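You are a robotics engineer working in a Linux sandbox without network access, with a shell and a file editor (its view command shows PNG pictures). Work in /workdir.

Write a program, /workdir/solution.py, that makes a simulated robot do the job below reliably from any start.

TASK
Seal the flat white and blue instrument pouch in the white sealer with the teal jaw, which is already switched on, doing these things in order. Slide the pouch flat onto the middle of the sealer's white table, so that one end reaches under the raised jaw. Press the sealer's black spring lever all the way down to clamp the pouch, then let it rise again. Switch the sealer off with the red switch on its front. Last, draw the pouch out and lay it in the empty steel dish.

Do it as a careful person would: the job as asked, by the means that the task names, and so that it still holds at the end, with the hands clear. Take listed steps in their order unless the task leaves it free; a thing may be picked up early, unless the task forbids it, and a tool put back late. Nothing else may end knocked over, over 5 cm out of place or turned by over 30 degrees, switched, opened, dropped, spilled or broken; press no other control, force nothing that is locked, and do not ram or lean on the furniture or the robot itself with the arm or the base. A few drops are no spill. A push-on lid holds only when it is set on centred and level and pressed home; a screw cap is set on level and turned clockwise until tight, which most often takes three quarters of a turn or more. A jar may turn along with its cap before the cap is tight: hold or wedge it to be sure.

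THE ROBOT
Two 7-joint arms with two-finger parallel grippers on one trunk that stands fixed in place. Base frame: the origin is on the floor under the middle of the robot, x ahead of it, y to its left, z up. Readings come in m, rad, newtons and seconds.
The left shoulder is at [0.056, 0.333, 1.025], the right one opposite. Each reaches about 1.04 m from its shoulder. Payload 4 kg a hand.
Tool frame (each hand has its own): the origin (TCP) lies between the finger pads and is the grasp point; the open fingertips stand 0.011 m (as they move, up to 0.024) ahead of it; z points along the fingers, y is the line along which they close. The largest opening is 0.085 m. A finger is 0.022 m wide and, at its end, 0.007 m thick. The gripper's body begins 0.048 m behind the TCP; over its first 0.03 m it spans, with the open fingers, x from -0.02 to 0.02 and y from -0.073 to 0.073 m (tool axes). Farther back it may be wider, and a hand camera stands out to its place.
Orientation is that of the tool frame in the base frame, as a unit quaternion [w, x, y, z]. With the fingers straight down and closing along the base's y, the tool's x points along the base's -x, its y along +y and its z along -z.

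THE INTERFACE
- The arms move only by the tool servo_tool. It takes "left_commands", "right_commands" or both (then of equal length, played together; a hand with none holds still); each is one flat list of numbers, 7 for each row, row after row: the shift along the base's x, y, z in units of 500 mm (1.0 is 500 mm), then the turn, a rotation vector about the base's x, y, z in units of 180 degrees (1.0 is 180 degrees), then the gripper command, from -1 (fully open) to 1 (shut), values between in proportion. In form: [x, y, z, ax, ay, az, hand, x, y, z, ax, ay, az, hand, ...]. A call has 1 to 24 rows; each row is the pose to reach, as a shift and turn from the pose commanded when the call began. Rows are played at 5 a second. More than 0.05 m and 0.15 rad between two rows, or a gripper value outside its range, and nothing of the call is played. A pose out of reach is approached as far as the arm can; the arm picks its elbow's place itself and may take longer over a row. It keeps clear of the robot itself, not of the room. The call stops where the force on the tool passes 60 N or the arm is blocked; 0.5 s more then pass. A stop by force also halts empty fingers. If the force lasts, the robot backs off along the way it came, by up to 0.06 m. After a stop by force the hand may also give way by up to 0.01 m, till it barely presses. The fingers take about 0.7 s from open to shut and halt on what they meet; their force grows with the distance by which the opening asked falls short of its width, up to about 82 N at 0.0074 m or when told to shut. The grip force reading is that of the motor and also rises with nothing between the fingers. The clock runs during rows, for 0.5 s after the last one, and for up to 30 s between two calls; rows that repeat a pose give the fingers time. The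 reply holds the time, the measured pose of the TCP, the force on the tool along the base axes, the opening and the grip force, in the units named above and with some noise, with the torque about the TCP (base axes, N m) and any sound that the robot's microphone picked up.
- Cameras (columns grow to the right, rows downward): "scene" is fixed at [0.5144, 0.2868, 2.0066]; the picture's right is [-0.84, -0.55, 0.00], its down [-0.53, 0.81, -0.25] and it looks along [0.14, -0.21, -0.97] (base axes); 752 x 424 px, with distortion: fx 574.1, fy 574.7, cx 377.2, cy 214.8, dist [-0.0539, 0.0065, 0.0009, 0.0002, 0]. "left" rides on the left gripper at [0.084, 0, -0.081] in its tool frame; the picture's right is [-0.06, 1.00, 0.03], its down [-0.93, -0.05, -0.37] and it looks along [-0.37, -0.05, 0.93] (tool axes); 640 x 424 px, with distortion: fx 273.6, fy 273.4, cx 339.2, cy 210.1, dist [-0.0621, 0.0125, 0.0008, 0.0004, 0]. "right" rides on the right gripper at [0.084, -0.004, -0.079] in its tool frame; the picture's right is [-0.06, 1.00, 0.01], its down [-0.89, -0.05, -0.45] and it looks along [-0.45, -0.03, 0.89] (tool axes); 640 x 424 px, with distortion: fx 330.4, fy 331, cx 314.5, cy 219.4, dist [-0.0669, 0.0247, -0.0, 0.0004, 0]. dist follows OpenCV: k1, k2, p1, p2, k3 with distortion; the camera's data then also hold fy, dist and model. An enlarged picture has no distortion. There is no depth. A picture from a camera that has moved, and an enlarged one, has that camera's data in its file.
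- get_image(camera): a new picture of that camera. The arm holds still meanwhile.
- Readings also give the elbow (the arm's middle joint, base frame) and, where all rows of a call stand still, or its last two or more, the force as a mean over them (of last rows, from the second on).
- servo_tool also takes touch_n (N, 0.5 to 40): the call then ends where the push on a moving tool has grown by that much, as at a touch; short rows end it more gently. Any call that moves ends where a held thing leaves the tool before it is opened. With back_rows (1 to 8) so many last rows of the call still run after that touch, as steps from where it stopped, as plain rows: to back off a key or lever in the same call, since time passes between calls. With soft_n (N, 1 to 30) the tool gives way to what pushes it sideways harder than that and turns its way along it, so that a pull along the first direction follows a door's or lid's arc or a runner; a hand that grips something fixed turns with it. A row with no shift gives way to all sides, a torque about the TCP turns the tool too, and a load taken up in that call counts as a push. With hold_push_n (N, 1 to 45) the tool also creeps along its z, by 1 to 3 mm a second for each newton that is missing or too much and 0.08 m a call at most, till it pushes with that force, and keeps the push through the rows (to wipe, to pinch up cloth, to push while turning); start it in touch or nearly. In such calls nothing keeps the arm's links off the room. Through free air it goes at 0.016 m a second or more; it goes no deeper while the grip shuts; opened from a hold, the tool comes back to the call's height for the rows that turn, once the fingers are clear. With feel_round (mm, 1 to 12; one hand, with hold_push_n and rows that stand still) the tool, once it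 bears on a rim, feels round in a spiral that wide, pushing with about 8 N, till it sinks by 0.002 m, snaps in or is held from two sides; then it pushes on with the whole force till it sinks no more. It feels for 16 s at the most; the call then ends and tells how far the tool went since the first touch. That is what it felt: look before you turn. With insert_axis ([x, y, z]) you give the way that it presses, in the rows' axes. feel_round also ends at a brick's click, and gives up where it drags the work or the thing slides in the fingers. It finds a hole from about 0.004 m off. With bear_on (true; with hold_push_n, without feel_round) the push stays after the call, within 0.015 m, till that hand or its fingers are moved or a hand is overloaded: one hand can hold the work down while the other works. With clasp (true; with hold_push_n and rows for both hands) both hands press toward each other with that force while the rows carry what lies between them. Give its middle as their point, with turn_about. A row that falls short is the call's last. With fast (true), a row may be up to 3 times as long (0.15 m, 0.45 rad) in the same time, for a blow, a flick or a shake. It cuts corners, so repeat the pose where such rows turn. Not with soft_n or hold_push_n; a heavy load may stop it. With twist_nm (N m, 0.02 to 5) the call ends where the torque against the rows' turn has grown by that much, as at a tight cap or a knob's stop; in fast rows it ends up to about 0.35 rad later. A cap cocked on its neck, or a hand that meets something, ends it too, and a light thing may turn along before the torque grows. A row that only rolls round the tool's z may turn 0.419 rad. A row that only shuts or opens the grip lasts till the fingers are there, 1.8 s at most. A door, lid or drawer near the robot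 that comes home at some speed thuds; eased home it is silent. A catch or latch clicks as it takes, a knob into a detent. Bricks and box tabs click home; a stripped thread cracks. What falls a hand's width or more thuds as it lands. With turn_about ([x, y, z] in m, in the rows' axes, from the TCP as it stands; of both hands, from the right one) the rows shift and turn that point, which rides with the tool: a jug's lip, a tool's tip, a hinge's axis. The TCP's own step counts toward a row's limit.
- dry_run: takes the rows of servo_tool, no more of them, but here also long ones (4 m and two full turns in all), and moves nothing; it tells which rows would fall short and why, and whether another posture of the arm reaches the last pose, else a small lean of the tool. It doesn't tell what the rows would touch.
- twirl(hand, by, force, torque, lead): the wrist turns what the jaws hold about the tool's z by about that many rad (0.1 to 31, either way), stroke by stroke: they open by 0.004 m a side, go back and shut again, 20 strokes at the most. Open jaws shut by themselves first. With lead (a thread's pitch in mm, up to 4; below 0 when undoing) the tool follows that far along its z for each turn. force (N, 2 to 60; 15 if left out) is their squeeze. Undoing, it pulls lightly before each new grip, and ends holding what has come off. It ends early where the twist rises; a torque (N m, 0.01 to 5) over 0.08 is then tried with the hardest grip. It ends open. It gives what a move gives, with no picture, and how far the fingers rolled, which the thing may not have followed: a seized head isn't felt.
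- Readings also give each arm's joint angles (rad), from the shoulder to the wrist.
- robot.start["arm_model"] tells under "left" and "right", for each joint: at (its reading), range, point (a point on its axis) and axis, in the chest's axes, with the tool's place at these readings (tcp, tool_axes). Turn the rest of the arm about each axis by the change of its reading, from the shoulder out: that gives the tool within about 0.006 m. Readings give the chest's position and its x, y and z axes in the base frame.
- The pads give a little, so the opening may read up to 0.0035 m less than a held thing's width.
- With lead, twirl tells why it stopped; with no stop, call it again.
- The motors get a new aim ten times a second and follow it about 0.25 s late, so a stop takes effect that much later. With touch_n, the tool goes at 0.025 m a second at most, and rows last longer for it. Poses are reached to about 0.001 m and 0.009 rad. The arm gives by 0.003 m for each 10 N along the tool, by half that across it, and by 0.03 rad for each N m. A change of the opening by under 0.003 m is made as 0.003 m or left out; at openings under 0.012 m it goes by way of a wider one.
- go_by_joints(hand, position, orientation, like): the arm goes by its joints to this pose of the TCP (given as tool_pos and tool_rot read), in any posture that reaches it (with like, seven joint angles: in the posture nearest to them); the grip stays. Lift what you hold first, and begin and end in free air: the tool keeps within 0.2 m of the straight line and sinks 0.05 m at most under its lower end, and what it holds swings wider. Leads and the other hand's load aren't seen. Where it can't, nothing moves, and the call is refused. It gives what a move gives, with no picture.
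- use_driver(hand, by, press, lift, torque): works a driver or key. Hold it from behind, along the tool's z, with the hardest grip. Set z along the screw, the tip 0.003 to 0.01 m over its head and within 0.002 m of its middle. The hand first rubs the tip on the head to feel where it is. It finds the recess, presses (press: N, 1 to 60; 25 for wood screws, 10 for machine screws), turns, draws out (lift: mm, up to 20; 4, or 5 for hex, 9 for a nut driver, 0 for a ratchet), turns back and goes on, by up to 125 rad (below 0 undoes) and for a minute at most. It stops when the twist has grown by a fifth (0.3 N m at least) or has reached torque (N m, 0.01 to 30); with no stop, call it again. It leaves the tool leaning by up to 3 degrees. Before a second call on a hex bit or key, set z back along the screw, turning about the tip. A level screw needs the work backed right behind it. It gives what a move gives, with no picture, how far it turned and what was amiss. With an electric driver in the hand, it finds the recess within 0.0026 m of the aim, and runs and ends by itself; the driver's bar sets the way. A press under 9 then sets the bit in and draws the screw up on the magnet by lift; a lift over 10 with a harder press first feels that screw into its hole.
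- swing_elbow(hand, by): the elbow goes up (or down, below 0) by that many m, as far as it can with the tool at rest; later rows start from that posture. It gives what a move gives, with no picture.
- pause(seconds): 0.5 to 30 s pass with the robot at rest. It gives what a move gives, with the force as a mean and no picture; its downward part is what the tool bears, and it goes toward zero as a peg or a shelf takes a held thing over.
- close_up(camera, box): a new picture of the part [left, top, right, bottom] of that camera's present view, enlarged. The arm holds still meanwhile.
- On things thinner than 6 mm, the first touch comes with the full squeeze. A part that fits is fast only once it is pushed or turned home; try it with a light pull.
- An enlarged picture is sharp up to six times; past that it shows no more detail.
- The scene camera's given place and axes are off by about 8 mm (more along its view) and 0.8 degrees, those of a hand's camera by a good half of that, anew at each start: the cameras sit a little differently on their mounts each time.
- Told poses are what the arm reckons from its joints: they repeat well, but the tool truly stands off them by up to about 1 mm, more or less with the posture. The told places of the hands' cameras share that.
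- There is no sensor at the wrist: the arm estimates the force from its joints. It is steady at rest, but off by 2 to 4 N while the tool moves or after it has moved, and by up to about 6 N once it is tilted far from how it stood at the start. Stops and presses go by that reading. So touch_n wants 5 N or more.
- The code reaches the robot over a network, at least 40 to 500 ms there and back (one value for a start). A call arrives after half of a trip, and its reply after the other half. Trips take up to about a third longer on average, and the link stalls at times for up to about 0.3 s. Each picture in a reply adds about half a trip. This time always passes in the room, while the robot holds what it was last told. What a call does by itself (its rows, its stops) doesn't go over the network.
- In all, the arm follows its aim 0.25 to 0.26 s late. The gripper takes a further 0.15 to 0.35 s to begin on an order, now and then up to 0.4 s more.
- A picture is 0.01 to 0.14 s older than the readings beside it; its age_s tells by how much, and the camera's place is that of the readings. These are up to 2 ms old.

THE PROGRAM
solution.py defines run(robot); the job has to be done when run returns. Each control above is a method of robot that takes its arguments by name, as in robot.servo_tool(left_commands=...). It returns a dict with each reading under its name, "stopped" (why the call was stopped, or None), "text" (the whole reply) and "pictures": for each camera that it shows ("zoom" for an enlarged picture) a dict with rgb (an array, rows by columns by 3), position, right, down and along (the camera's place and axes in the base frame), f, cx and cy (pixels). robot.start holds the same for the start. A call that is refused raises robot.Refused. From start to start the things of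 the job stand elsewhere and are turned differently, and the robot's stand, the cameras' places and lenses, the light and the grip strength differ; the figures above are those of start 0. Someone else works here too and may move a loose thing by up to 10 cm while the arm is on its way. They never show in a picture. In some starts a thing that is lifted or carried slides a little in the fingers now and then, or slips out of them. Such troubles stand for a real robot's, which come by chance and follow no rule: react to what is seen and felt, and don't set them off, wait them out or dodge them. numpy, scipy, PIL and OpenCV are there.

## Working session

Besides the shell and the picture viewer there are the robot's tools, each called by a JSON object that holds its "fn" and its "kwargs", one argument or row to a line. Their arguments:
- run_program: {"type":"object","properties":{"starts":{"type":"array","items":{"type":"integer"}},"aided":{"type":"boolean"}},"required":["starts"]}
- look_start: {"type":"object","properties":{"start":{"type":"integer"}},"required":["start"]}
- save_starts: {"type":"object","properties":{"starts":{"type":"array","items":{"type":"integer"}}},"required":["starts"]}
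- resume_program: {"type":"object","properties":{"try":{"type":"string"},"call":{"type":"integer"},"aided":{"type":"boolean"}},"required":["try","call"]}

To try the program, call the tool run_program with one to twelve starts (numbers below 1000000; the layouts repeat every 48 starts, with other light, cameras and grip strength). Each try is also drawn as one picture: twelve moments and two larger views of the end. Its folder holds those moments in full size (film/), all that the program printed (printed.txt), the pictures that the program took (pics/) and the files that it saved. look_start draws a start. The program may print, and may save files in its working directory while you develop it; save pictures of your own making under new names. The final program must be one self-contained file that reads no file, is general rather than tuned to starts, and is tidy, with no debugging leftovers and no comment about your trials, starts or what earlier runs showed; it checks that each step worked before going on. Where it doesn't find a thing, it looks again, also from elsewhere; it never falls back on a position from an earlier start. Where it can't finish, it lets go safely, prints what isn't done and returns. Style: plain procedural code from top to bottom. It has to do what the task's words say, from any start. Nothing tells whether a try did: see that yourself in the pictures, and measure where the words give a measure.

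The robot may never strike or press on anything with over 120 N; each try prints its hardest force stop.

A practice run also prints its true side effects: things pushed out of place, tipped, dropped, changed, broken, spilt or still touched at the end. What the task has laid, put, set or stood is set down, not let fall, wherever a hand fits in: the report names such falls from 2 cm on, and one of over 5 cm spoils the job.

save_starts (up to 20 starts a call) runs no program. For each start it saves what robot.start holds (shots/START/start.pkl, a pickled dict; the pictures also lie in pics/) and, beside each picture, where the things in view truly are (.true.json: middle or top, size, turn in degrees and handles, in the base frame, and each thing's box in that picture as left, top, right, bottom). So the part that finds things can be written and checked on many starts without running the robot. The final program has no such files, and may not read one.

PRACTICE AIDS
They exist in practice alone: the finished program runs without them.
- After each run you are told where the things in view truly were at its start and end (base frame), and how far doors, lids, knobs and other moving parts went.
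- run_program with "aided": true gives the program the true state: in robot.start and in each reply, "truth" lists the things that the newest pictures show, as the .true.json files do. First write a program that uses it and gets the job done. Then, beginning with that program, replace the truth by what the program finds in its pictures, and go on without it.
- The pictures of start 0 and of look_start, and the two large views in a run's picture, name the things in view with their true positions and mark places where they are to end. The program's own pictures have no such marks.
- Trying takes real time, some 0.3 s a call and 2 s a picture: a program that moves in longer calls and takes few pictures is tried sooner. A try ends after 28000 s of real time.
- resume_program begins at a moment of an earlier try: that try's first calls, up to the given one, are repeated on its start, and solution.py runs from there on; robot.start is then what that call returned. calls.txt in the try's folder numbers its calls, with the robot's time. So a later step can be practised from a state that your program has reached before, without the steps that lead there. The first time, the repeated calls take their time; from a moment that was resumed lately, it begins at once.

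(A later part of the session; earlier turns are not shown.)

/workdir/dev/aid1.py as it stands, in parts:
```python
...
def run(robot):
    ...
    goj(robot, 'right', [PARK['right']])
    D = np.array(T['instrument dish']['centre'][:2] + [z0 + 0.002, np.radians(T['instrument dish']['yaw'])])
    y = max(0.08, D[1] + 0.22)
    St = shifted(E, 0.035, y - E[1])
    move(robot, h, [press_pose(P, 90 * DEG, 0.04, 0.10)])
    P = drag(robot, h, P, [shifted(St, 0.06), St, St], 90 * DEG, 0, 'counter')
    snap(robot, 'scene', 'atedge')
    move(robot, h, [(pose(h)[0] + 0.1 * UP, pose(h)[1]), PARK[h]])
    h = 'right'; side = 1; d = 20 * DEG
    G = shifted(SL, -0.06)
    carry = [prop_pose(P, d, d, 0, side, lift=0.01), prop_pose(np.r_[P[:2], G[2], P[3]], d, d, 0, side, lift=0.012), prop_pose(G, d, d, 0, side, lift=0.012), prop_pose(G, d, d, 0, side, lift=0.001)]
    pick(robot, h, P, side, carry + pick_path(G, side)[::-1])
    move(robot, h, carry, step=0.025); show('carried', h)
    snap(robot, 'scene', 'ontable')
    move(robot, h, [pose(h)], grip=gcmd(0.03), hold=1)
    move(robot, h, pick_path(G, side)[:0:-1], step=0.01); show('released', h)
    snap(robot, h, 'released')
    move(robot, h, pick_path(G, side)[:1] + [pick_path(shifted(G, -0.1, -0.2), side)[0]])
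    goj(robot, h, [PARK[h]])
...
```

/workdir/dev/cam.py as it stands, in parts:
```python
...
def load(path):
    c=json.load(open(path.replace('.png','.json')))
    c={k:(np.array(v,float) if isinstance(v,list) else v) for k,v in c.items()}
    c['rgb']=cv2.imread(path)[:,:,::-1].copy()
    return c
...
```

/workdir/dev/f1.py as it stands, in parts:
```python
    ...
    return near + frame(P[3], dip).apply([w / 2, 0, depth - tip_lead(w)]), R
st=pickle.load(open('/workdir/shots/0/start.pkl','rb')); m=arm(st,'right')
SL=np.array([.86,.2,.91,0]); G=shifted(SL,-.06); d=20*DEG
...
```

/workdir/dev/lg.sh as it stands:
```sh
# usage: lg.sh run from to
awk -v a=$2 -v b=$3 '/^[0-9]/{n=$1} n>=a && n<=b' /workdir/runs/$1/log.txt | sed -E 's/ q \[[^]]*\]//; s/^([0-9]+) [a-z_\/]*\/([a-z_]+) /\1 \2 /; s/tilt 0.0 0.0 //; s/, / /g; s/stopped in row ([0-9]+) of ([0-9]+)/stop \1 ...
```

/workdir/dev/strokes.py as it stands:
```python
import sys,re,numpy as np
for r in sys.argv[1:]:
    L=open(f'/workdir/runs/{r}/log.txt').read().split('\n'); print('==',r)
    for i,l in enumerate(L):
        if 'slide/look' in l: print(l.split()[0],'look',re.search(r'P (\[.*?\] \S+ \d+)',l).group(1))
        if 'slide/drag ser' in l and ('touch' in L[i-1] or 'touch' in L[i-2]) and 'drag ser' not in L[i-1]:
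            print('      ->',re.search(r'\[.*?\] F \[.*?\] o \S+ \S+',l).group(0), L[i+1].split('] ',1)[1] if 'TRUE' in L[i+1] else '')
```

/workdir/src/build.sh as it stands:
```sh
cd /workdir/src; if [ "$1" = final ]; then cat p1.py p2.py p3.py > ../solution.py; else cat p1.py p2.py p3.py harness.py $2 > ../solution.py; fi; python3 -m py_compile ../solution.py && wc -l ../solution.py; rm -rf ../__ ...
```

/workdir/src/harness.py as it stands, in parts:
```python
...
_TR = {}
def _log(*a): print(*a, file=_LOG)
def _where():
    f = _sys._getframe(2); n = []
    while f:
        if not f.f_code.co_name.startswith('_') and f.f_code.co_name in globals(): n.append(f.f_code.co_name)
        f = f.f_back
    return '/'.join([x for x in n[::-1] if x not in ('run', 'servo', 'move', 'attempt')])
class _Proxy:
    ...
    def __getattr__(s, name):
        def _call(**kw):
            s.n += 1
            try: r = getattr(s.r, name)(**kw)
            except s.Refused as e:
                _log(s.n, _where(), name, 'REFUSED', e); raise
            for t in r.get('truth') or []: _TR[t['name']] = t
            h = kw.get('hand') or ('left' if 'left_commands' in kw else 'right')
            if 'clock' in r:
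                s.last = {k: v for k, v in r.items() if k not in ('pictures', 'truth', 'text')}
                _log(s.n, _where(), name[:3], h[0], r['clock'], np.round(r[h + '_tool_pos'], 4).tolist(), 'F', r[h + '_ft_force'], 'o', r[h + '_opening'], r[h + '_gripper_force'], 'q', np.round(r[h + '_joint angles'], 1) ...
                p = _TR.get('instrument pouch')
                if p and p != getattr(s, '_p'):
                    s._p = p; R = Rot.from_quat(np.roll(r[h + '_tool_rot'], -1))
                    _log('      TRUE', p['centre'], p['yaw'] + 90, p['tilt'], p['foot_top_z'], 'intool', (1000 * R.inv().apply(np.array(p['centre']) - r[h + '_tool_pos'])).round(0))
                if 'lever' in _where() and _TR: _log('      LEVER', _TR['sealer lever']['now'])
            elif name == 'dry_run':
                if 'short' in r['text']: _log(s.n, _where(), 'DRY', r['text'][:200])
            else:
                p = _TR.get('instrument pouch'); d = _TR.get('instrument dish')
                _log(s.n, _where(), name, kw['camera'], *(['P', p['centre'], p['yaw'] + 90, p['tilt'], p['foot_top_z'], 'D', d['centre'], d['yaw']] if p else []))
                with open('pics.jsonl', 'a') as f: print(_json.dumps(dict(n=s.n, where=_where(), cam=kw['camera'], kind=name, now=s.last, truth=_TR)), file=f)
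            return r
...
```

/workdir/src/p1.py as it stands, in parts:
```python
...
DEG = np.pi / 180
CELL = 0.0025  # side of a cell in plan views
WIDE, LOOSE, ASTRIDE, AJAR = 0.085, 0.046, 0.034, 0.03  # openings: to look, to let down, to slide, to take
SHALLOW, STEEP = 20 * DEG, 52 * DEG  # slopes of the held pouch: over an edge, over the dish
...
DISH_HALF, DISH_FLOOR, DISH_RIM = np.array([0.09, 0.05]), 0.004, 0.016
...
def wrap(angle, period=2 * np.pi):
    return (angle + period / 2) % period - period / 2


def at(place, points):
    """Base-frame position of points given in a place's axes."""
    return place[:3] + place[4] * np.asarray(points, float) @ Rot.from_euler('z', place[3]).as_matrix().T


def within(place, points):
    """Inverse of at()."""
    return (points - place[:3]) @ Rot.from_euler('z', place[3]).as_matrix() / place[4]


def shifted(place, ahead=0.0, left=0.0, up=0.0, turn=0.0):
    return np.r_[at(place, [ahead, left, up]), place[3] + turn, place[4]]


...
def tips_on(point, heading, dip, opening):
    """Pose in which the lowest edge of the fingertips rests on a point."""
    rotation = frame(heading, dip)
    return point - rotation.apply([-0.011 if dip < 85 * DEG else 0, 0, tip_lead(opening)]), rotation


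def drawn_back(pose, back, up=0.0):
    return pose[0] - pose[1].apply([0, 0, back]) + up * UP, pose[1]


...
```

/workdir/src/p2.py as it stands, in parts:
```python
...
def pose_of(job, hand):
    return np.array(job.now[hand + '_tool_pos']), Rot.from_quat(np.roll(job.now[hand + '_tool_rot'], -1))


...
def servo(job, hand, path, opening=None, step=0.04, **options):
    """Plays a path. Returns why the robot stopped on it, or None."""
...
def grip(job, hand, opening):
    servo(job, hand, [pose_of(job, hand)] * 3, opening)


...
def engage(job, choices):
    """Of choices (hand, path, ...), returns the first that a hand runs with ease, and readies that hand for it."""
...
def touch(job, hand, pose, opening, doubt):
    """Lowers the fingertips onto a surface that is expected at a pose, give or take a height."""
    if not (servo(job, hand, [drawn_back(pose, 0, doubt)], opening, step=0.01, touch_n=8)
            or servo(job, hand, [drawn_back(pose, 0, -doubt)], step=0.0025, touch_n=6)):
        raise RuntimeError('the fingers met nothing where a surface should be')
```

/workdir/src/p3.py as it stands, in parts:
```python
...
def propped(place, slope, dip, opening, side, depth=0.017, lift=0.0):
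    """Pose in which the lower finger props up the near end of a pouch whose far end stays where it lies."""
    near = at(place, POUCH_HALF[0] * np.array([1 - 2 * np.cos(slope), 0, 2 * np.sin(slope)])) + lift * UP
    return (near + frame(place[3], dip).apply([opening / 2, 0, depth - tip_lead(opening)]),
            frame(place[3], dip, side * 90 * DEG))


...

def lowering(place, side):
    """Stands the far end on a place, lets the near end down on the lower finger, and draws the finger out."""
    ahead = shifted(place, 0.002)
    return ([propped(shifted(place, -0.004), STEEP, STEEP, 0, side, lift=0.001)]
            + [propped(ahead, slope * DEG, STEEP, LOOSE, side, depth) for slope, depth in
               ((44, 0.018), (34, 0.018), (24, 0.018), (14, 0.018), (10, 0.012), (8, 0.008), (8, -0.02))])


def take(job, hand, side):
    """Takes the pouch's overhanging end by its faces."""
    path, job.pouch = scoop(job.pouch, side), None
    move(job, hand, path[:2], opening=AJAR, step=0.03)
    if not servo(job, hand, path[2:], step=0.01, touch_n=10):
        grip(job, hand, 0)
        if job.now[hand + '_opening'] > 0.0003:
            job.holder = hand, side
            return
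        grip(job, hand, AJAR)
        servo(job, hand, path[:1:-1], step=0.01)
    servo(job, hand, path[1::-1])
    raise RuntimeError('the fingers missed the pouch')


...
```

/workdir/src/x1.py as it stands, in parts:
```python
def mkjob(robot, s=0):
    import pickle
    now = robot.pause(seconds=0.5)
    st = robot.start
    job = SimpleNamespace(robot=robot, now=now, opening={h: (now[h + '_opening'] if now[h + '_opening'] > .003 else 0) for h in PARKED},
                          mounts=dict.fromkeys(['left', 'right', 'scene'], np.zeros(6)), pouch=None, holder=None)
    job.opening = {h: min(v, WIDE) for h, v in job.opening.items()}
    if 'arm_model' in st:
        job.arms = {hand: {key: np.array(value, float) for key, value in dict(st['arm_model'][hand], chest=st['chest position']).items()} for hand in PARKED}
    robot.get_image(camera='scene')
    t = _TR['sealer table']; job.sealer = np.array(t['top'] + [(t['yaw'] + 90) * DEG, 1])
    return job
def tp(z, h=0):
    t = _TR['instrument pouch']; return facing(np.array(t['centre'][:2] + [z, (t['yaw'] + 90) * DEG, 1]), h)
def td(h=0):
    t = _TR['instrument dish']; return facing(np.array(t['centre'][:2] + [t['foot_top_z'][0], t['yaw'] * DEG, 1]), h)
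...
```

{"fn": "resume_program", "kwargs": {
  "try": "014_start0",
  "call": 180,
  "aided": true
}}

```text
start 0: the program ran to its end; ended at 365 s after 15 calls; force stops 0; side effects: none; picture: runs/015_start0/film.png
truly, at the start (base frame, m): instrument pouch middle [0.515, 0.252, 0.864], turned -170.0 degrees; sealer table top [0.842, 0.283, 0.909], turned -88.0 degrees; sealer lever middle [0.903, 0.285, 0.985], turned to -0.0 degrees (shut 0.0, open 28.0); pouch sealer power switch middle [0.736, 0.205, 0.888], turned to 12.0 degrees (shut -12.0, open 12.0); instrument dish middle [0.586, -0.22, 0.867], turned 100.0 degrees; autoclave start button middle [0.57, 0.562, 1.029], slid to -0.0 (shut 0.0, open 0.003); autoclave power switch middle [0.565, 0.612, 1.029], turned to -12.0 degrees (shut -12.0, open 12.0); autoclave vent valve middle [0.561, 0.586, 0.944], turned to 0.0 degrees (shut 0.0, open 90.0)
truly, at the end (base frame, m): instrument pouch middle [0.584, -0.222, 0.868], turned -169.0 degrees; sealer table top [0.842, 0.283, 0.909], turned -88.0 degrees; sealer lever middle [0.903, 0.285, 0.985], turned to -0.0 degrees (shut 0.0, open 28.0); pouch sealer power switch middle [0.736, 0.205, 0.888], turned to 12.0 degrees (shut -12.0, open 12.0); instrument dish middle [0.586, -0.22, 0.867], turned 100.0 degrees; sponge middle [0.687, -0.355, 0.876]; ultrasonic bath start button middle [0.821, -0.204, 0.893], slid to -0.0 (shut 0.0, open 0.003); glove drawer middle [0.731, -0.161, 0.717], slid to 0.0 (shut 0.0, open 0.45); ultrasonic bath middle [0.888, -0.127, 0.925], turned -85.0 degrees; ultrasonic bath lid middle [0.885, -0.128, 0.995], turned to -0.0 degrees (shut 0.0, open 100.0); measuring jug middle [0.954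, -0.322, 0.932], turned 5.0 degrees
truly, parts that move: sealer lever turns from 0 (shut) to 28 (open) degrees: -0 at the start, -0 to 27.4 on the way, -0 at the end; pouch sealer power switch turns from -12 (shut) to 12 (open) degrees: 12 at the start, 11.8 to 12 on the way, 12 at the end; autoclave start button slides from 0 (shut) to 3 (open) mm: -0 at the start, -0 to -0 on the way, -0 at the end; autoclave power switch turns from -12 (shut) to 12 (open) degrees: -12 at the start, -12 to -12 on the way, -12 at the end; autoclave vent valve turns from 0 (shut) to 90 (open) degrees: 0 at the start, 0 to 0 on the way, 0 at the end; ultrasonic bath lid turns from 0 (shut) to 100 (open) degrees: -0 at the start, -0 to -0 on the way, -0 at the end; ultrasonic bath start button slides from 0 (shut) to 3 (open) mm: -0 at the start, -0 to -0 on the way, -0 at the end; glove drawer slides from 0 (shut) to 450 (open) mm: 0 at the start, 0 to 0 on the way, 0 at the end
stand centre [30. -0. 70.] tilt 47 far 85 foot 4 dish [ 0.586 -0.22 ] [0.5, 0.5, -1.1]
open centre [30. -0. 70.] tilt 47 far 85 foot 4 dish [ 0.586 -0.22 ] [0.6, 0.6, -1.1]
loose centre [28.  0. 67.] tilt 44 far 86 foot 4 dish [ 0.586 -0.22 ] [0.5, 0.9, 0.3]
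0 centre [23. -0. 62.] tilt 39 far 87 foot 4 dish [ 0.586 -0.22 ] [-0.3, 0.2, -0.5]
1 centre [18. -0. 56.] tilt 34 far 86 foot 4 dish [ 0.586 -0.22 ] [0.2, 0.1, -0.7]
2 centre [15. -1. 50.] tilt 29 far 87 foot 4 dish [ 0.586 -0.22 ] [0.0, 1.2, 0.3]
3 centre [11. -1. 43.] tilt 24 far 87 foot 4 dish [ 0.586 -0.22 ] [-0.4, 0.8, -1.1]
4 centre [ 8. -2. 36.] tilt 19 far 87 foot 4 dish [ 0.586 -0.22 ] [0.8, 1.2, 0.0]
5 centre [ 6. -2. 30.] tilt 14 far 87 foot 4 dish [ 0.586 -0.22 ] [-0.4, 1.2, 0.5]
6 centre [ 2. -2. 25.] tilt 11 far 84 foot 4 dish [ 0.586 -0.22 ] [0.0, 0.4, 0.9]
7 centre [ 4. -3. 21.] tilt 8 far 87 foot 4 dish [ 0.586 -0.22 ] [0.4, -0.1, 0.6]
8 centre [ 2. -2.  9.] tilt 0 far 87 foot 4 dish [ 0.586 -0.22 ] [-0.2, -0.5, 0.2]
9 centre [ 2. -2.  9.] tilt 0 far 87 foot 4 dish [ 0.586 -0.22 ] [-0.8, 0.7, -0.2]
```

```bash
cd /workdir; python3 dev/strokes.py 014_start3 014_start0 014_start6 | cut -c1-125;  grep -E 'press_lever ser|LEVER' runs/014_start0/log.txt | sed -n '9,22p' | cut -c1-140
```

```text
== 014_start3
34 look [0.634, 0.341, 0.87] -83.0 0
      -> [0.6247, 0.2465, 0.8909] F [-0.2, 1.0, 4.9] o 0.0352 1.8 -56.0 0 [0.866, 0.875] intool [-1. -1. 21.]
41 look [0.624, 0.247, 0.87] -55.0 0
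      -> [0.6118, 0.1533, 0.8904] F [0.6, 1.7, 4.6] o 0.0356 1.9 -27.0 1 [0.865, 0.876] intool [-1. -0. 19.]
48 look [0.609, 0.154, 0.87] -27.0 0
      -> [0.5984, 0.0611, 0.8908] F [-1.7, 2.2, 4.0] o 0.0348 1.9 1.0 1 [0.865, 0.875] intool [-1.  0. 21.]
55 look [0.597, 0.061, 0.87] 1.0 0
58 look [0.597, 0.061, 0.87] 1.0 0
      -> [0.5314, 0.0614, 0.8906] F [0.1, 0.8, 4.1] o 0.0352 2.5 2.0 0 [0.866, 0.875] intool [ 1.  0. 21.]
65 look [0.531, 0.061, 0.87] 2.0 0
82 look [0.809, 0.226, 0.92] 3.0 0
      -> [0.8528, 0.2282, 0.9403] F [1.5, -0.9, 5.6] o 0.0348 2.1 3.0 0 [0.916, 0.925] intool [-12.   1.  18.]
89 look [0.859, 0.229, 0.92] 3.0 0
115 look [0.859, 0.229, 0.92] 3.0 0
      -> [0.7935, 0.2261, 0.9406] F [2.7, -0.2, 5.1] o 0.0348 1.1 2.0 0 [0.916, 0.925] intool [-7. -0. 25.]
122 look [0.809, 0.227, 0.92] 2.0 0
== 014_start0
31 look [0.515, 0.252, 0.864] -80.0 0
      -> [0.6017, 0.2354, 0.8847] F [-3.4, 0.0, 7.1] o 0.0343 2.1 -79.0 2 [0.858, 0.869] intool [ 0. -0. 22.]
38 look [0.602, 0.235, 0.864] -79.0 0
      -> [0.5927, 0.1505, 0.8856] F [-1.0, 1.8, 5.0] o 0.0343 1.7 -42.0 1 [0.859, 0.869] intool [-2. -1. 22.]
45 look [0.592, 0.151, 0.864] -42.0 0
      -> [0.5863, 0.0659, 0.8869] F [0.1, 1.1, 4.2] o 0.0343 1.8 -5.0 1 [0.859, 0.869] intool [-2. -1. 23.]
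52 look [0.584, 0.067, 0.864] -5.0 0
55 look [0.584, 0.067, 0.864] -5.0 0
      -> [0.5203, 0.0627, 0.8849] F [2.8, 0.5, 4.3] o 0.0343 2.4 3.0 1 [0.859, 0.869] intool [ 3. -0. 21.]
62 look [0.521, 0.064, 0.864] 4.0 0
86 look [0.789, 0.282, 0.914] 2.0 0
      -> [0.8286, 0.2816, 0.9349] F [-0.7, 0.4, 5.3] o 0.034 2.1 2.0 0 [0.909, 0.919] intool [-21.  -1.   6.]
93 look [0.821, 0.282, 0.914] 2.0 0
      -> [0.8283, 0.282, 0.9345] F [0.2, 0.4, 3.4] o 0.0343 1.5 2.0 0 [0.909, 0.919] intool [-15.   0.  15.]
100 look [0.832, 0.282, 0.914] 2.0 0
      -> [0.8282, 0.282, 0.9344] F [0.1, -0.7, 5.0] o 0.0348 0.7 2.0 0 [0.909, 0.918] intool [-12.  -1.  19.]
107 look [0.837, 0.282, 0.914] 2.0 0
138 look [0.837, 0.282, 0.914] 2.0 0
      -> [0.7701, 0.2807, 0.9341] F [2.4, 0.6, 4.0] o 0.0343 1.5 2.0 0 [0.909, 0.919] intool [ 5. -0. 43.]
145 look [0.807, 0.282, 0.914] 2.0 0
      -> [0.7693, 0.2807, 0.935] F [3.8, 2.0, 3.4] o 0.0343 1.2 2.0 0 [0.909, 0.919] intool [-4. -1. 31.]
152 look [0.793, 0.282, 0.914] 1.0 0
      -> [0.7697, 0.2806, 0.9352] F [2.1, 1.1, 3.6] o 0.034 1.8 2.0 0 [0.909, 0.918] intool [-9. -1. 25.]
159 look [0.785, 0.282, 0.914] 2.0 0
== 014_start6
31 look [0.579, 0.127, 0.861] 59.0 0
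      -> [0.6085, 0.1014, 0.8801] F [-3.4, 2.5, 8.3] o 0.0339 2.3 54.0 0 [0.856, 0.865] intool [-70.  12.  19.]
38 look [0.647, 0.162, 0.861] 54.0 0
41 look [0.647, 0.162, 0.861] 54.0 0
      -> [0.605, 0.0891, 0.8817] F [0.4, 3.1, 6.3] o 0.0351 3.0 12.0 1 [0.856, 0.866] intool [-1.  1. 21.]
48 look [0.605, 0.088, 0.861] 11.0 0
51 look [0.605, 0.088, 0.861] 11.0 0
      -> [0.5402, 0.0833, 0.8813] F [2.4, -0.1, 5.5] o 0.0343 1.9 6.0 0 [0.856, 0.865] intool [-2. -0. 20.]
58 look [0.54, 0.083, 0.861] 6.0 0
76 look [0.805, 0.269, 0.911] 6.0 0
      -> [0.8444, 0.2735, 0.9311] F [-2.3, -2.9, 7.1] o 0.0339 1.4 6.0 0 [0.906, 0.915] intool [-24.   0.   1.]
83 look [0.832, 0.272, 0.911] 6.0 0
      -> [0.8443, 0.2725, 0.931] F [0.6, -3.5, 6.7] o 0.0347 1.4 6.0 0 [0.906, 0.915] intool [-16.   1.  12.]
90 look [0.845, 0.273, 0.911] 6.0 0
      -> [0.8446, 0.2737, 0.9314] F [-1.5, -3.0, 5.3] o 0.0343 0.6 5.0 0 [0.906, 0.915] intool [-13.   0.  17.]
97 look [0.851, 0.275, 0.911] 5.0 0
123 look [0.851, 0.275, 0.911] 5.0 0
      -> [0.7855, 0.2673, 0.9308] F [4.2, -2.9, 6.2] o 0.0343 1.1 6.0 0 [0.906, 0.915] intool [ 4.  1. 41.]
130 look [0.82, 0.27, 0.911] 6.0 0
      -> [0.7857, 0.269, 0.931] F [4.9, -2.2, 5.9] o 0.0347 0.5 5.0 0 [0.906, 0.915] intool [-5. -0. 28.]
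137 look [0.806, 0.271, 0.911] 5.0 0
      -> [0.7855, 0.2677, 0.9311] F [4.8, -1.3, 4.5] o 0.0343 1.0 6.0 0 [0.906, 0.915] intool [-8.  0. 23.]
144 look [0.799, 0.269, 0.911] 6.0 0
113 press_lever ser l 227.9 [0.8575, 0.2825, 0.9977] F [1.0, 1.2, 9.8] o 0.0 71.5 q [0.3, 0.7, 0.4, 1.5, 0.5, -0.1, -0.7]  
      LEVER 24.3
114 press_lever ser l 229.8 [0.8578, 0.2817, 0.989] F [0.5, 0.9, 14.8] o 0.0 71.6 q [0.3, 0.8, 0.4, 1.5, 0.5, -0.2, -0.7] thud 
      LEVER 27.4
115 press_lever ser l 231.7 [0.8591, 0.2815, 0.9884] F [-1.0, 1.3, 22.3] o 0.0 71.7 q [0.3, 0.8, 0.4, 1.5, 0.5, -0.2, -0.7]  
      LEVER 27.4
116 press_lever ser l 233.2 [0.8634, 0.2817, 0.9977] F [4.5, -0.6, 7.5] o 0.0 71.7 q [0.3, 0.7, 0.3, 1.5, 0.5, -0.1, -0.7]  
      LEVER 23.0
117 press_lever ser l 234.8 [0.873, 0.2832, 1.0253] F [7.2, -1.1, 2.2] o 0.0 71.7 q [0.2, 0.7, 0.2, 1.4, 0.5, 0.0, -0.7]  
      LEVER 11.1
118 press_lever ser l 236.3 [0.8827, 0.2842, 1.0463] F [2.3, -0.3, 0.3] o 0.0 72.4 q [0.1, 0.7, 0.1, 1.3, 0.5, 0.1, -0.6]  
      LEVER 1.4
119 press_lever ser l 238.4 [0.8984, 0.2862, 1.0622] F [2.3, 1.3, -0.4] o 0.0 65.7 q [0.1, 0.7, 0.0, 1.2, 0.5, 0.2, -0.6]  
      LEVER -0.0
```

```bash
cd /workdir; cat src/xb.py > src/x1.py; cat >> src/x1.py <<'EOF'
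def _run(robot):
    job = mkjob(robot); h = 'left'; z = job.sealer[2]
    for dip, w, s, mode, step in [(35, .034, 0, 5, .01), (35, .031, 0, 5, .01), (35, .029, 0, 5, .01), (35, .031, 0, 3, .01), (35, .031, 0, 9, .01), (35, .031, 0, 5, .004), (35, .031, 0, 5, .025),
                                  (27, .030, .025, 5, .01), (25, .028, .038, 5, .01)]:
      out = []
      for d in (-1, 1):
        P = tp(z); T = shifted(job.sealer, -.055 if d < 0 else -.005)
        a = tips_on(at(P, [-d * s, 0, 0]), P[3], dip * DEG, w); b = tips_on(at(T, [-d * s, 0, 0]), T[3], dip * DEG, w)
        servo(job, h, [drawn_back(a, 0.02, 0.01)] * 3, w + .01); servo(job, h, [drawn_back(a, 0, 0.012)] * 3, w)
        F0 = job.now['left_ft_force']
        servo(job, h, [drawn_back(a, 0, -0.01)], step=0.0025, touch_n=6); here = pose_of(job, h)
        servo(job, h, [here, here, drawn_back(b, 0, here[0][2] - a[0][2])], step=step, hold_push_n=max(1, mode + F0[2]), insert_axis=[0, 0, -1])
        F = np.round(np.array(job.now['left_ft_force']) - F0, 1); hz = pose_of(job, h)[0][2] - a[0][2]; tl = _TR['instrument pouch']['tilt']; er = (pose_of(job, h)[0] - a[0])[0]; o = job.now['left_opening']
        servo(job, h, [drawn_back(pose_of(job, h), 0, 0.017)])
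        Q = tp(z)
        out += ['o', o, 'z %.1f' % (hz * 1000), F[[0, 2]], 'moved %.0f/%.0f |' % (within(P, Q[:3])[0] * 1000, er * 1000)]
      print(dip, w, s, mode, step, *out)
EOF
sh src/build.sh dev x1.py
```

```text
956 ../solution.py
```

{"fn": "resume_program", "kwargs": {
  "try": "014_start6",
  "call": 97,
  "aided": true
}}

```text
start 6: the program ran to its end; ended at 321 s after 92 calls; force stops 0; side effects: sealer bar was not taken as far as it goes; the hand isn't clear of pouch; picture: runs/016_start6/film.png
truly, at the start (base frame, m): instrument pouch middle [0.579, 0.127, 0.861], turned -31.0 degrees; sealer table top [0.856, 0.273, 0.906], turned -84.0 degrees; sealer lever middle [0.917, 0.279, 0.981], turned to -0.0 degrees (shut 0.0, open 28.0); pouch sealer power switch middle [0.756, 0.188, 0.884], turned to 12.0 degrees (shut -12.0, open 12.0); instrument dish middle [0.606, -0.137, 0.864], turned 118.0 degrees
truly, at the end (base frame, m): instrument pouch middle [0.84, 0.27, 0.911], turned -83.0 degrees; sealer table top [0.856, 0.273, 0.906], turned -84.0 degrees; sealer lever middle [0.917, 0.279, 0.981], turned to -0.0 degrees (shut 0.0, open 28.0); pouch sealer power switch middle [0.756, 0.188, 0.884], turned to 12.0 degrees (shut -12.0, open 12.0); instrument dish middle [0.606, -0.137, 0.864], turned 118.0 degrees; pouch sealer middle [0.881, 0.276, 0.906], turned -84.0 degrees; cleaning drawer middle [0.703, 0.369, 0.714], slid to 0.0 (shut 0.0, open 0.45); pouch sealer cord middle [1.088, 0.097, 0.886]; ultrasonic bath lid middle [0.905, -0.094, 0.991], turned to -0.0 degrees (shut 0.0, open 100.0); ultrasonic bath middle [0.909, -0.093, 0.921], turned -84.0 degrees; autoclave plug middle [1.086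, 0.527, 1.006], turned -84.0 degrees; pouch sealer plug middle [1.132, 0.059, 1.006], turned -84.0 degrees; autoclave cord middle [1.043, 0.577, 0.886]; autoclave vent valve middle [0.576, 0.618, 0.941], turned to 0.0 degrees (shut 0.0, open 90.0); ultrasonic bath start button middle [0.843, -0.17, 0.89], slid to -0.0 (shut 0.0, open 0.003)
truly, parts that move: sealer lever turns from 0 (shut) to 28 (open) degrees: -0 at the start, -0 to -0 on the way, -0 at the end; pouch sealer power switch turns from -12 (shut) to 12 (open) degrees: 12 at the start, 12 to 12 on the way, 12 at the end; autoclave start button slides from 0 (shut) to 3 (open) mm: -0 at the start, -0 to -0 on the way, -0 at the end; autoclave power switch turns from -12 (shut) to 12 (open) degrees: -12 at the start, -12 to -12 on the way, -12 at the end; autoclave vent valve turns from 0 (shut) to 90 (open) degrees: 0 at the start, 0 to 0 on the way, 0 at the end; ultrasonic bath lid turns from 0 (shut) to 100 (open) degrees: -0 at the start, -0 to -0 on the way, -0 at the end; ultrasonic bath start button slides from 0 (shut) to 3 (open) mm: -0 at the start, -0 to -0 on the way, -0 at the end; glove drawer slides from 0 (shut) to 450 (open) mm: 0 at the start, 0 to 0 on the way, 0 at the end
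35 0.034 0 5 0.01 o 0.0343 z 2.4 [2.4 3.6] moved -25/-49 | o 0.0343 z 2.7 [-1.6  1.5] moved 14/24 |
35 0.031 0 5 0.01 o 0.0312 z 4.5 [0.3 4.4] moved -22/-40 | o 0.0316 z 4.5 [-2.1  4.8] moved 16/31 |
35 0.029 0 5 0.01 o 0.0293 z 4.9 [3.5 3.6] moved -29/-32 | o 0.0293 z 4.8 [-2.6  4.7] moved 33/44 |
35 0.031 0 3 0.01 o 0.0312 z 4.0 [0.8 1.6] moved -10/-38 | o 0.0316 z 4.3 [-2.7  4.1] moved 12/21 |
35 0.031 0 9 0.01 o 0.0316 z 3.9 [5.1 9.1] moved -26/-37 | o 0.0316 z 4.3 [-2.8  6.3] moved 22/35 |
35 0.031 0 5 0.004 o 0.0312 z 4.8 [2.9 2.6] moved -24/-35 | o 0.0312 z 4.7 [-3.2  6.2] moved 34/37 |
35 0.031 0 5 0.025 o 0.0312 z 3.2 [1.6 1.3] moved -11/-46 | o 0.0312 z 4.4 [-2.   5.3] moved 8/14 |
27 0.03 0.025 5 0.01 o 0.03 z 4.7 [3.6 4.3] moved -26/-42 | o 0.0304 z 4.8 [-2.   4.4] moved 20/33 |
25 0.028 0.038 5 0.01 o 0.0285 z 4.9 [4.3 6.4] moved -26/-36 | o 0.0285 z 4.6 [-3.7  7.3] moved 28/39 |
```

```bash
cd /workdir/src; python3 - <<'EOF'
p3=open('p3.py').read()
a=p3.index('def lowering('); b=p3.index('def take(')
p3=p3[:a]+'''def lowering(place, side):
    """Stands the far end against the dish's wall, lets the near end down on the lower finger, and draws that out."""
    return ([propped(shifted(place, ahead), STEEP, STEEP, 0, side, lift=0.003) for ahead in (-0.012, 0.002)]
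            + [propped(shifted(place, 0.002), slope * DEG, STEEP, LOOSE, side, depth) for slope, depth in
               ((44, 0.014), (34, 0.013), (24, 0.012), (14, 0.012), (8, 0.008), (8, -0.02))])


'''+p3[b:]
open('p3.py','w').write(p3)
EOF
sed -i 's/0.085, 0.046, 0.034, 0.03 /0.085, 0.046, 0.033, 0.03 /' p1.py
cd ..; cat src/xb.py > src/x2.py; cat >> src/x2.py <<'EOF'
def st2(job, h, tag, hd):
    t = _TR['instrument pouch']; D = td(hd); c = within(D, np.array(t['centre']))
    print(tag, (c * 1000).round(), 'turn %.0f' % (wrap(tp(0)[3] - D[3], np.pi) / DEG), 'tilt', t['tilt'], 'dish', D[:2], round(D[3] / DEG), job.now[h + '_ft_force'])
def _run(robot):
    job = mkjob(robot); h = 'left'; hd = -80 * DEG
    place = shifted(td(hd), *OFF[:2], up=DISH_FLOOR + OFF[3], turn=OFF[2] * DEG)
    path = lowering(place, 1)
    servo(job, h, path[:2], step=0.008, touch_n=6); st2(job, h, 'stand', hd)
    grip(job, h, 0.024)
    servo(job, h, path[2:3] * 3, opening=LOOSE, step=0.006)
    servo(job, h, path[3:], step=0.007); servo(job, h, [drawn_back(path[-1], 0.02, 0.08)]); st2(job, h, 'laid', hd)
    for mode in MODES:
        D = td(hd); P = tp(_TR['instrument pouch']['centre'][2] - .0045, hd); T = np.r_[D[:2], P[2], D[3], 1]
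        way = (T - P) * [1, 1, 0, 0, 0]; T = T + way / max(np.linalg.norm(way), .001) * .006
        s = -.052 * np.sign(within(P, T[:3])[0]) if mode == 'taper' else 0
        w = .024 if s else ASTRIDE
        a, b = [tips_on(at(X, [s, 0, .003]), X[3], 90 * DEG, w) for X in (P, T)]
        servo(job, h, [drawn_back(a, .04)], w); F0 = job.now[h + '_ft_force'][2]
        touch(job, h, a, w, .012); rise = pose_of(job, h)[0][2] - a[0][2]; st2(job, h, ' touch %.1f' % (rise * 1000), hd)
        if mode == 'press':
            servo(job, h, [drawn_back(a, -0, rise), drawn_back(b, 0, rise)], step=.004, hold_push_n=max(1, F0 + 4), insert_axis=[0, 0, -1])
        else:
            servo(job, h, [drawn_back(a, 0, rise + .002), drawn_back(b, 0, rise + .002)], step=.004)
        st2(job, h, ' ' + mode, hd)
        servo(job, h, [drawn_back(b, .04)])
        if _TR['instrument pouch']['centre'][2] - D[2] < .0105: break
    st2(job, h, 'end', hd)
EOF
cat src/x2.py > src/x1.py; echo "OFF=(-.012,0,0,0); MODES=['hover','press','taper','taper']" >> src/x1.py; sh src/build.sh dev x1.py
```

```text
966 ../solution.py
```

{"fn": "resume_program", "kwargs": {
  "try": "014_start0",
  "call": 180,
  "aided": true
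}}

```text
start 0: the program crashed; ended at 367 s after 12 calls; force stops 0; side effects: none; picture: runs/017_start0/film.png
truly, at the start (base frame, m): instrument pouch middle [0.515, 0.252, 0.864], turned -170.0 degrees; sealer table top [0.842, 0.283, 0.909], turned -88.0 degrees; sealer lever middle [0.903, 0.285, 0.985], turned to -0.0 degrees (shut 0.0, open 28.0); pouch sealer power switch middle [0.736, 0.205, 0.888], turned to 12.0 degrees (shut -12.0, open 12.0); instrument dish middle [0.586, -0.22, 0.867], turned 100.0 degrees; autoclave start button middle [0.57, 0.562, 1.029], slid to -0.0 (shut 0.0, open 0.003); autoclave power switch middle [0.565, 0.612, 1.029], turned to -12.0 degrees (shut -12.0, open 12.0); autoclave vent valve middle [0.561, 0.586, 0.944], turned to 0.0 degrees (shut 0.0, open 90.0)
truly, at the end (base frame, m): instrument pouch middle [0.585, -0.219, 0.868], turned -169.0 degrees; sealer table top [0.842, 0.283, 0.909], turned -88.0 degrees; sealer lever middle [0.903, 0.285, 0.985], turned to -0.0 degrees (shut 0.0, open 28.0); pouch sealer power switch middle [0.736, 0.205, 0.888], turned to 12.0 degrees (shut -12.0, open 12.0); instrument dish middle [0.586, -0.22, 0.867], turned 100.0 degrees; sponge middle [0.687, -0.355, 0.876]; ultrasonic bath start button middle [0.821, -0.204, 0.893], slid to -0.0 (shut 0.0, open 0.003); glove drawer middle [0.731, -0.161, 0.717], slid to 0.0 (shut 0.0, open 0.45); ultrasonic bath middle [0.888, -0.127, 0.925], turned -85.0 degrees; ultrasonic bath lid middle [0.885, -0.128, 0.995], turned to -0.0 degrees (shut 0.0, open 100.0); measuring jug middle [0.954, -0.322, 0.932], turned 5.0 degrees
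truly, parts that move: sealer lever turns from 0 (shut) to 28 (open) degrees: -0 at the start, -0 to -0 on the way, -0 at the end; pouch sealer power switch turns from -12 (shut) to 12 (open) degrees: 12 at the start, 12 to 12 on the way, 12 at the end; autoclave start button slides from 0 (shut) to 3 (open) mm: -0 at the start, -0 to -0 on the way, -0 at the end; autoclave power switch turns from -12 (shut) to 12 (open) degrees: -12 at the start, -12 to -12 on the way, -12 at the end; autoclave vent valve turns from 0 (shut) to 90 (open) degrees: 0 at the start, 0 to 0 on the way, 0 at the end; ultrasonic bath start button slides from 0 (shut) to 3 (open) mm: -0 at the start, -0 to -0 on the way, -0 at the end; ultrasonic bath lid turns from 0 (shut) to 100 (open) degrees: -0 at the start, -0 to -0 on the way, -0 at the end; glove drawer slides from 0 (shut) to 450 (open) mm: 0 at the start, 0 to 0 on the way, 0 at the end
stand [-1. -1.  9.] turn 1 tilt 0 dish [ 0.586 -0.22 ] -80 [-0.1, 1.0, -0.4]
laid [-1. -1.  9.] turn 1 tilt 0 dish [ 0.586 -0.22 ] -80 [0.8, 0.8, 0.5]
Traceback (most recent call last):
  File "solution.py", line 916, in run
    try: _run(_Proxy(robot))
         ~~~~^^^^^^^^^^^^^^^
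  File "solution.py", line 957, in _run
    touch(job, h, a, w, .012); rise = pose_of(job, h)[0][2] - a[0][2]; st2(job, h, ' touch %.1f' % (rise * 1000), hd)
    ~~~~~^^^^^^^^^^^^^^^^^^^^
  File "solution.py", line 436, in touch
    or servo(job, hand, [drawn_back(pose, 0, -doubt)], step=0.0025, touch_n=6)):
       ~~~~~^^^^^^^^^^^^^^^^^^^^^^^^^^^^^^^^^^^^^^^^^^^^^^^^^^^^^^^^^^^^^^^^^^
  File "solution.py", line 355, in servo
    job.now = job.robot.servo_tool(**rows(job, hand, poses[first:first + 22]), **options)
              ~~~~~~~~~~~~~~~~~~~~^^^^^^^^^^^^^^^^^^^^^^^^^^^^^^^^^^^^^^^^^^^^^^^^^^^^^^^
  File "solution.py", line 877, in _call
    try: r = getattr(s.r, name)(**kw)
             ~~~~~~~~~~~~~~~~~~^^^^^^
Refused: row 1 steps farther than a row can; nothing moved
```

```bash
cd /workdir; sed -n '174,184p' runs/014_start0/calls.txt; sh dev/lg.sh 017_start0 1 4 170; grep -c REFUSED runs/014_start0/log.txt
```

```text
174 338.8 s servo_tool
175 343.9 s servo_tool
176 344.9 s servo_tool
177 345.1 s get_image
178 345.5 s close_up
179 348.6 s servo_tool
180 350.3 s servo_tool
181 351.8 s servo_tool
182 356.9 s servo_tool
183 357.8 s servo_tool
184 359.0 s servo_tool
1 mkjob pau r 347.5 [0.3803 -0.3301 1.1296] F [-0.1 -2.2 0.1] o 0.0852 0.1 
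 TRUE [0.592 -0.25 0.929] -80.0 47 [0.863 0.994] intool [ 74. 215. 199.]
2 mkjob get_image scene P [0.592 -0.25 0.929] -80.0 47 [0.863 0.994] D [0.586 -0.22 0.867] 100.0
3 l 350.1 [0.5793 -0.1864 1.0064] F [-0.1 1.0 -0.4] o 0.024 0.1 
 TRUE [0.585 -0.219 0.868] -79.0 0 [0.863 0.872] intool [ 0. 59. 130.]
4 grip l 351.4 [0.5793 -0.1863 1.0066] F [-0.1 1.0 -0.5] o 0.024 0.1 
2
```

```bash
cd /workdir; python3 - <<'EOF'
import pickle
h=open('src/harness.py').read()
h=h.replace("_log(s.n, _where(), name, 'REFUSED', e); raise","s.n -= 1; _log(s.n, _where(), name, 'REFUSED', e); raise")
open('src/harness.py','w').write(h)
st=pickle.load(open('shots/0/start.pkl','rb'))
x=open('src/xb.py').read()
x=x.replace("    st = robot.start\n","    st = %r\n"%{'arm_model':st['arm_model'],'chest position':list(st['chest position'])})
old=open('src/xb.py').read()
open('src/xb.py','w').write(x)
y=open('src/x2.py').read().replace(old,x)
y=y.replace("    for mode in MODES:\n","    h = 'right'\n    for mode in MODES:\n").replace("servo(job, h, [drawn_back(a, .04)], w);","engage(job, [(h, [drawn_back(a, .04), a, b])]); servo(job, h, [drawn_back(a, .04)], w);")
open('src/x2.py','w').write(y)
EOF
cat src/x2.py > src/x1.py; echo "OFF=(-.012,0,0,0); MODES=['hover','press','taper','taper']" >> src/x1.py; sh src/build.sh dev x1.py
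```

```text
967 ../solution.py
```

{"fn": "resume_program", "kwargs": {
  "try": "014_start0",
  "call": 178,
  "aided": true
}}

```text
start 0: the program ran to its end; ended at 386 s after 23 calls; force stops 0; side effects: none; picture: runs/018_start0/film.png
truly, at the start (base frame, m): instrument pouch middle [0.515, 0.252, 0.864], turned -170.0 degrees; sealer table top [0.842, 0.283, 0.909], turned -88.0 degrees; sealer lever middle [0.903, 0.285, 0.985], turned to -0.0 degrees (shut 0.0, open 28.0); pouch sealer power switch middle [0.736, 0.205, 0.888], turned to 12.0 degrees (shut -12.0, open 12.0); instrument dish middle [0.586, -0.22, 0.867], turned 100.0 degrees; autoclave start button middle [0.57, 0.562, 1.029], slid to -0.0 (shut 0.0, open 0.003); autoclave power switch middle [0.565, 0.612, 1.029], turned to -12.0 degrees (shut -12.0, open 12.0); autoclave vent valve middle [0.561, 0.586, 0.944], turned to 0.0 degrees (shut 0.0, open 90.0)
truly, at the end (base frame, m): instrument pouch middle [0.585, -0.219, 0.868], turned -170.0 degrees; sealer table top [0.842, 0.283, 0.909], turned -88.0 degrees; sealer lever middle [0.903, 0.285, 0.985], turned to -0.0 degrees (shut 0.0, open 28.0); pouch sealer power switch middle [0.736, 0.205, 0.888], turned to 12.0 degrees (shut -12.0, open 12.0); instrument dish middle [0.586, -0.22, 0.867], turned 100.0 degrees; sponge middle [0.687, -0.355, 0.876]; ultrasonic bath start button middle [0.821, -0.204, 0.893], slid to -0.0 (shut 0.0, open 0.003); glove drawer middle [0.731, -0.161, 0.717], slid to 0.0 (shut 0.0, open 0.45); autoclave start button middle [0.57, 0.562, 1.029], slid to -0.0 (shut 0.0, open 0.003); ultrasonic bath middle [0.888, -0.127, 0.925], turned -85.0 degrees; ultrasonic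 bath lid middle [0.885, -0.128, 0.995], turned to -0.0 degrees (shut 0.0, open 100.0); autoclave power switch middle [0.565, 0.612, 1.029], turned to -12.0 degrees (shut -12.0, open 12.0); autoclave vent valve middle [0.561, 0.586, 0.944], turned to 0.0 degrees (shut 0.0, open 90.0); measuring jug middle [0.954, -0.322, 0.932], turned 5.0 degrees
truly, parts that move: sealer lever turns from 0 (shut) to 28 (open) degrees: -0 at the start, -0 to 27.4 on the way, -0 at the end; pouch sealer power switch turns from -12 (shut) to 12 (open) degrees: 12 at the start, 11.8 to 12 on the way, 12 at the end; autoclave start button slides from 0 (shut) to 3 (open) mm: -0 at the start, -0 to -0 on the way, -0 at the end; autoclave power switch turns from -12 (shut) to 12 (open) degrees: -12 at the start, -12 to -12 on the way, -12 at the end; autoclave vent valve turns from 0 (shut) to 90 (open) degrees: 0 at the start, 0 to 0 on the way, 0 at the end; ultrasonic bath lid turns from 0 (shut) to 100 (open) degrees: -0 at the start, -0 to -0 on the way, -0 at the end; ultrasonic bath start button slides from 0 (shut) to 3 (open) mm: -0 at the start, -0 to -0 on the way, -0 at the end; glove drawer slides from 0 (shut) to 450 (open) mm: 0 at the start, 0 to 0 on the way, 0 at the end
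stand [26. -1. 75.] turn -1 tilt 52 dish [ 0.586 -0.22 ] -80 [-0.4, -0.3, 1.2]
laid [-4. -0. 15.] turn 0 tilt 4 dish [ 0.586 -0.22 ] -80 [0.1, 0.9, -0.9]
 touch 1.1 [-4. -0. 15.] turn 0 tilt 4 dish [ 0.586 -0.22 ] -80 [2.0, -0.9, 2.5]
 hover [-4. -0. 15.] turn 0 tilt 4 dish [ 0.586 -0.22 ] -80 [0.9, 0.9, 0.8]
 touch 0.9 [-4. -0. 15.] turn 0 tilt 4 dish [ 0.586 -0.22 ] -80 [-0.3, -1.1, 1.8]
 press [-1. -1.  9.] turn 0 tilt 0 dish [ 0.586 -0.22 ] -80 [1.3, -0.6, 2.6]
end [-1. -1.  9.] turn 0 tilt 0 dish [ 0.586 -0.22 ] -80 [0.3, -2.2, -0.2]
```

```bash
cd /workdir; cat src/x2.py > src/x1.py; echo "OFF=(.012,.025,18,.012); MODES=['press']*5" >> src/x1.py; sh src/build.sh dev x1.py
```

```text
967 ../solution.py
```

{"fn": "resume_program", "kwargs": {
  "try": "014_start0",
  "call": 178,
  "aided": true
}}

```text
start 0: the program ran to its end; ended at 385 s after 21 calls; force stops 0; side effects: none; picture: runs/019_start0/film.png
truly, at the start (base frame, m): instrument pouch middle [0.515, 0.252, 0.864], turned -170.0 degrees; sealer table top [0.842, 0.283, 0.909], turned -88.0 degrees; sealer lever middle [0.903, 0.285, 0.985], turned to -0.0 degrees (shut 0.0, open 28.0); pouch sealer power switch middle [0.736, 0.205, 0.888], turned to 12.0 degrees (shut -12.0, open 12.0); instrument dish middle [0.586, -0.22, 0.867], turned 100.0 degrees; autoclave start button middle [0.57, 0.562, 1.029], slid to -0.0 (shut 0.0, open 0.003); autoclave power switch middle [0.565, 0.612, 1.029], turned to -12.0 degrees (shut -12.0, open 12.0); autoclave vent valve middle [0.561, 0.586, 0.944], turned to 0.0 degrees (shut 0.0, open 90.0)
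truly, at the end (base frame, m): instrument pouch middle [0.585, -0.222, 0.868], turned -168.0 degrees; sealer table top [0.842, 0.283, 0.909], turned -88.0 degrees; sealer lever middle [0.903, 0.285, 0.985], turned to -0.0 degrees (shut 0.0, open 28.0); pouch sealer power switch middle [0.736, 0.205, 0.888], turned to 12.0 degrees (shut -12.0, open 12.0); instrument dish middle [0.586, -0.22, 0.867], turned 100.0 degrees; sponge middle [0.692, -0.367, 0.876]; ultrasonic bath start button middle [0.821, -0.204, 0.893], slid to -0.0 (shut 0.0, open 0.003); glove drawer middle [0.731, -0.161, 0.717], slid to 0.0 (shut 0.0, open 0.45); ultrasonic bath middle [0.888, -0.127, 0.925], turned -85.0 degrees; ultrasonic bath lid middle [0.885, -0.128, 0.995], turned to -0.0 degrees (shut 0.0, open 100.0); measuring jug middle [0.954, -0.322, 0.932], turned 5.0 degrees
truly, parts that move: sealer lever turns from 0 (shut) to 28 (open) degrees: -0 at the start, -0 to -0 on the way, -0 at the end; pouch sealer power switch turns from -12 (shut) to 12 (open) degrees: 12 at the start, 12 to 12 on the way, 12 at the end; autoclave start button slides from 0 (shut) to 3 (open) mm: -0 at the start, -0 to -0 on the way, -0 at the end; autoclave power switch turns from -12 (shut) to 12 (open) degrees: -12 at the start, -12 to -12 on the way, -12 at the end; autoclave vent valve turns from 0 (shut) to 90 (open) degrees: 0 at the start, 0 to 0 on the way, 0 at the end; ultrasonic bath start button slides from 0 (shut) to 3 (open) mm: -0 at the start, -0 to -0 on the way, -0 at the end; ultrasonic bath lid turns from 0 (shut) to 100 (open) degrees: -0 at the start, -0 to -0 on the way, -0 at the end; glove drawer slides from 0 (shut) to 450 (open) mm: 0 at the start, 0 to 0 on the way, 0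 at the end
stand [49. 36. 86.] turn 17 tilt 52 dish [ 0.586 -0.22 ] -80 [0.9, 0.0, -0.9]
laid [40. 36. 21.] turn 12 tilt 0 dish [ 0.586 -0.22 ] -80 [-0.1, 1.2, -0.8]
 touch 0.1 [40. 36. 21.] turn 12 tilt 1 dish [ 0.586 -0.22 ] -80 [-0.6, -3.6, 3.1]
 press [12. -2. 15.] turn 3 tilt 4 dish [ 0.586 -0.22 ] -80 [2.9, -2.3, 2.6]
 touch 1.6 [11. -4. 15.] turn 2 tilt 4 dish [ 0.586 -0.22 ] -80 [-0.2, -2.7, 1.4]
 press [ 2. -1.  9.] turn 2 tilt 0 dish [ 0.586 -0.22 ] -80 [-1.3, -3.4, 0.2]
end [ 2. -1.  9.] turn 2 tilt 0 dish [ 0.586 -0.22 ] -80 [1.5, -1.5, 0.3]
```

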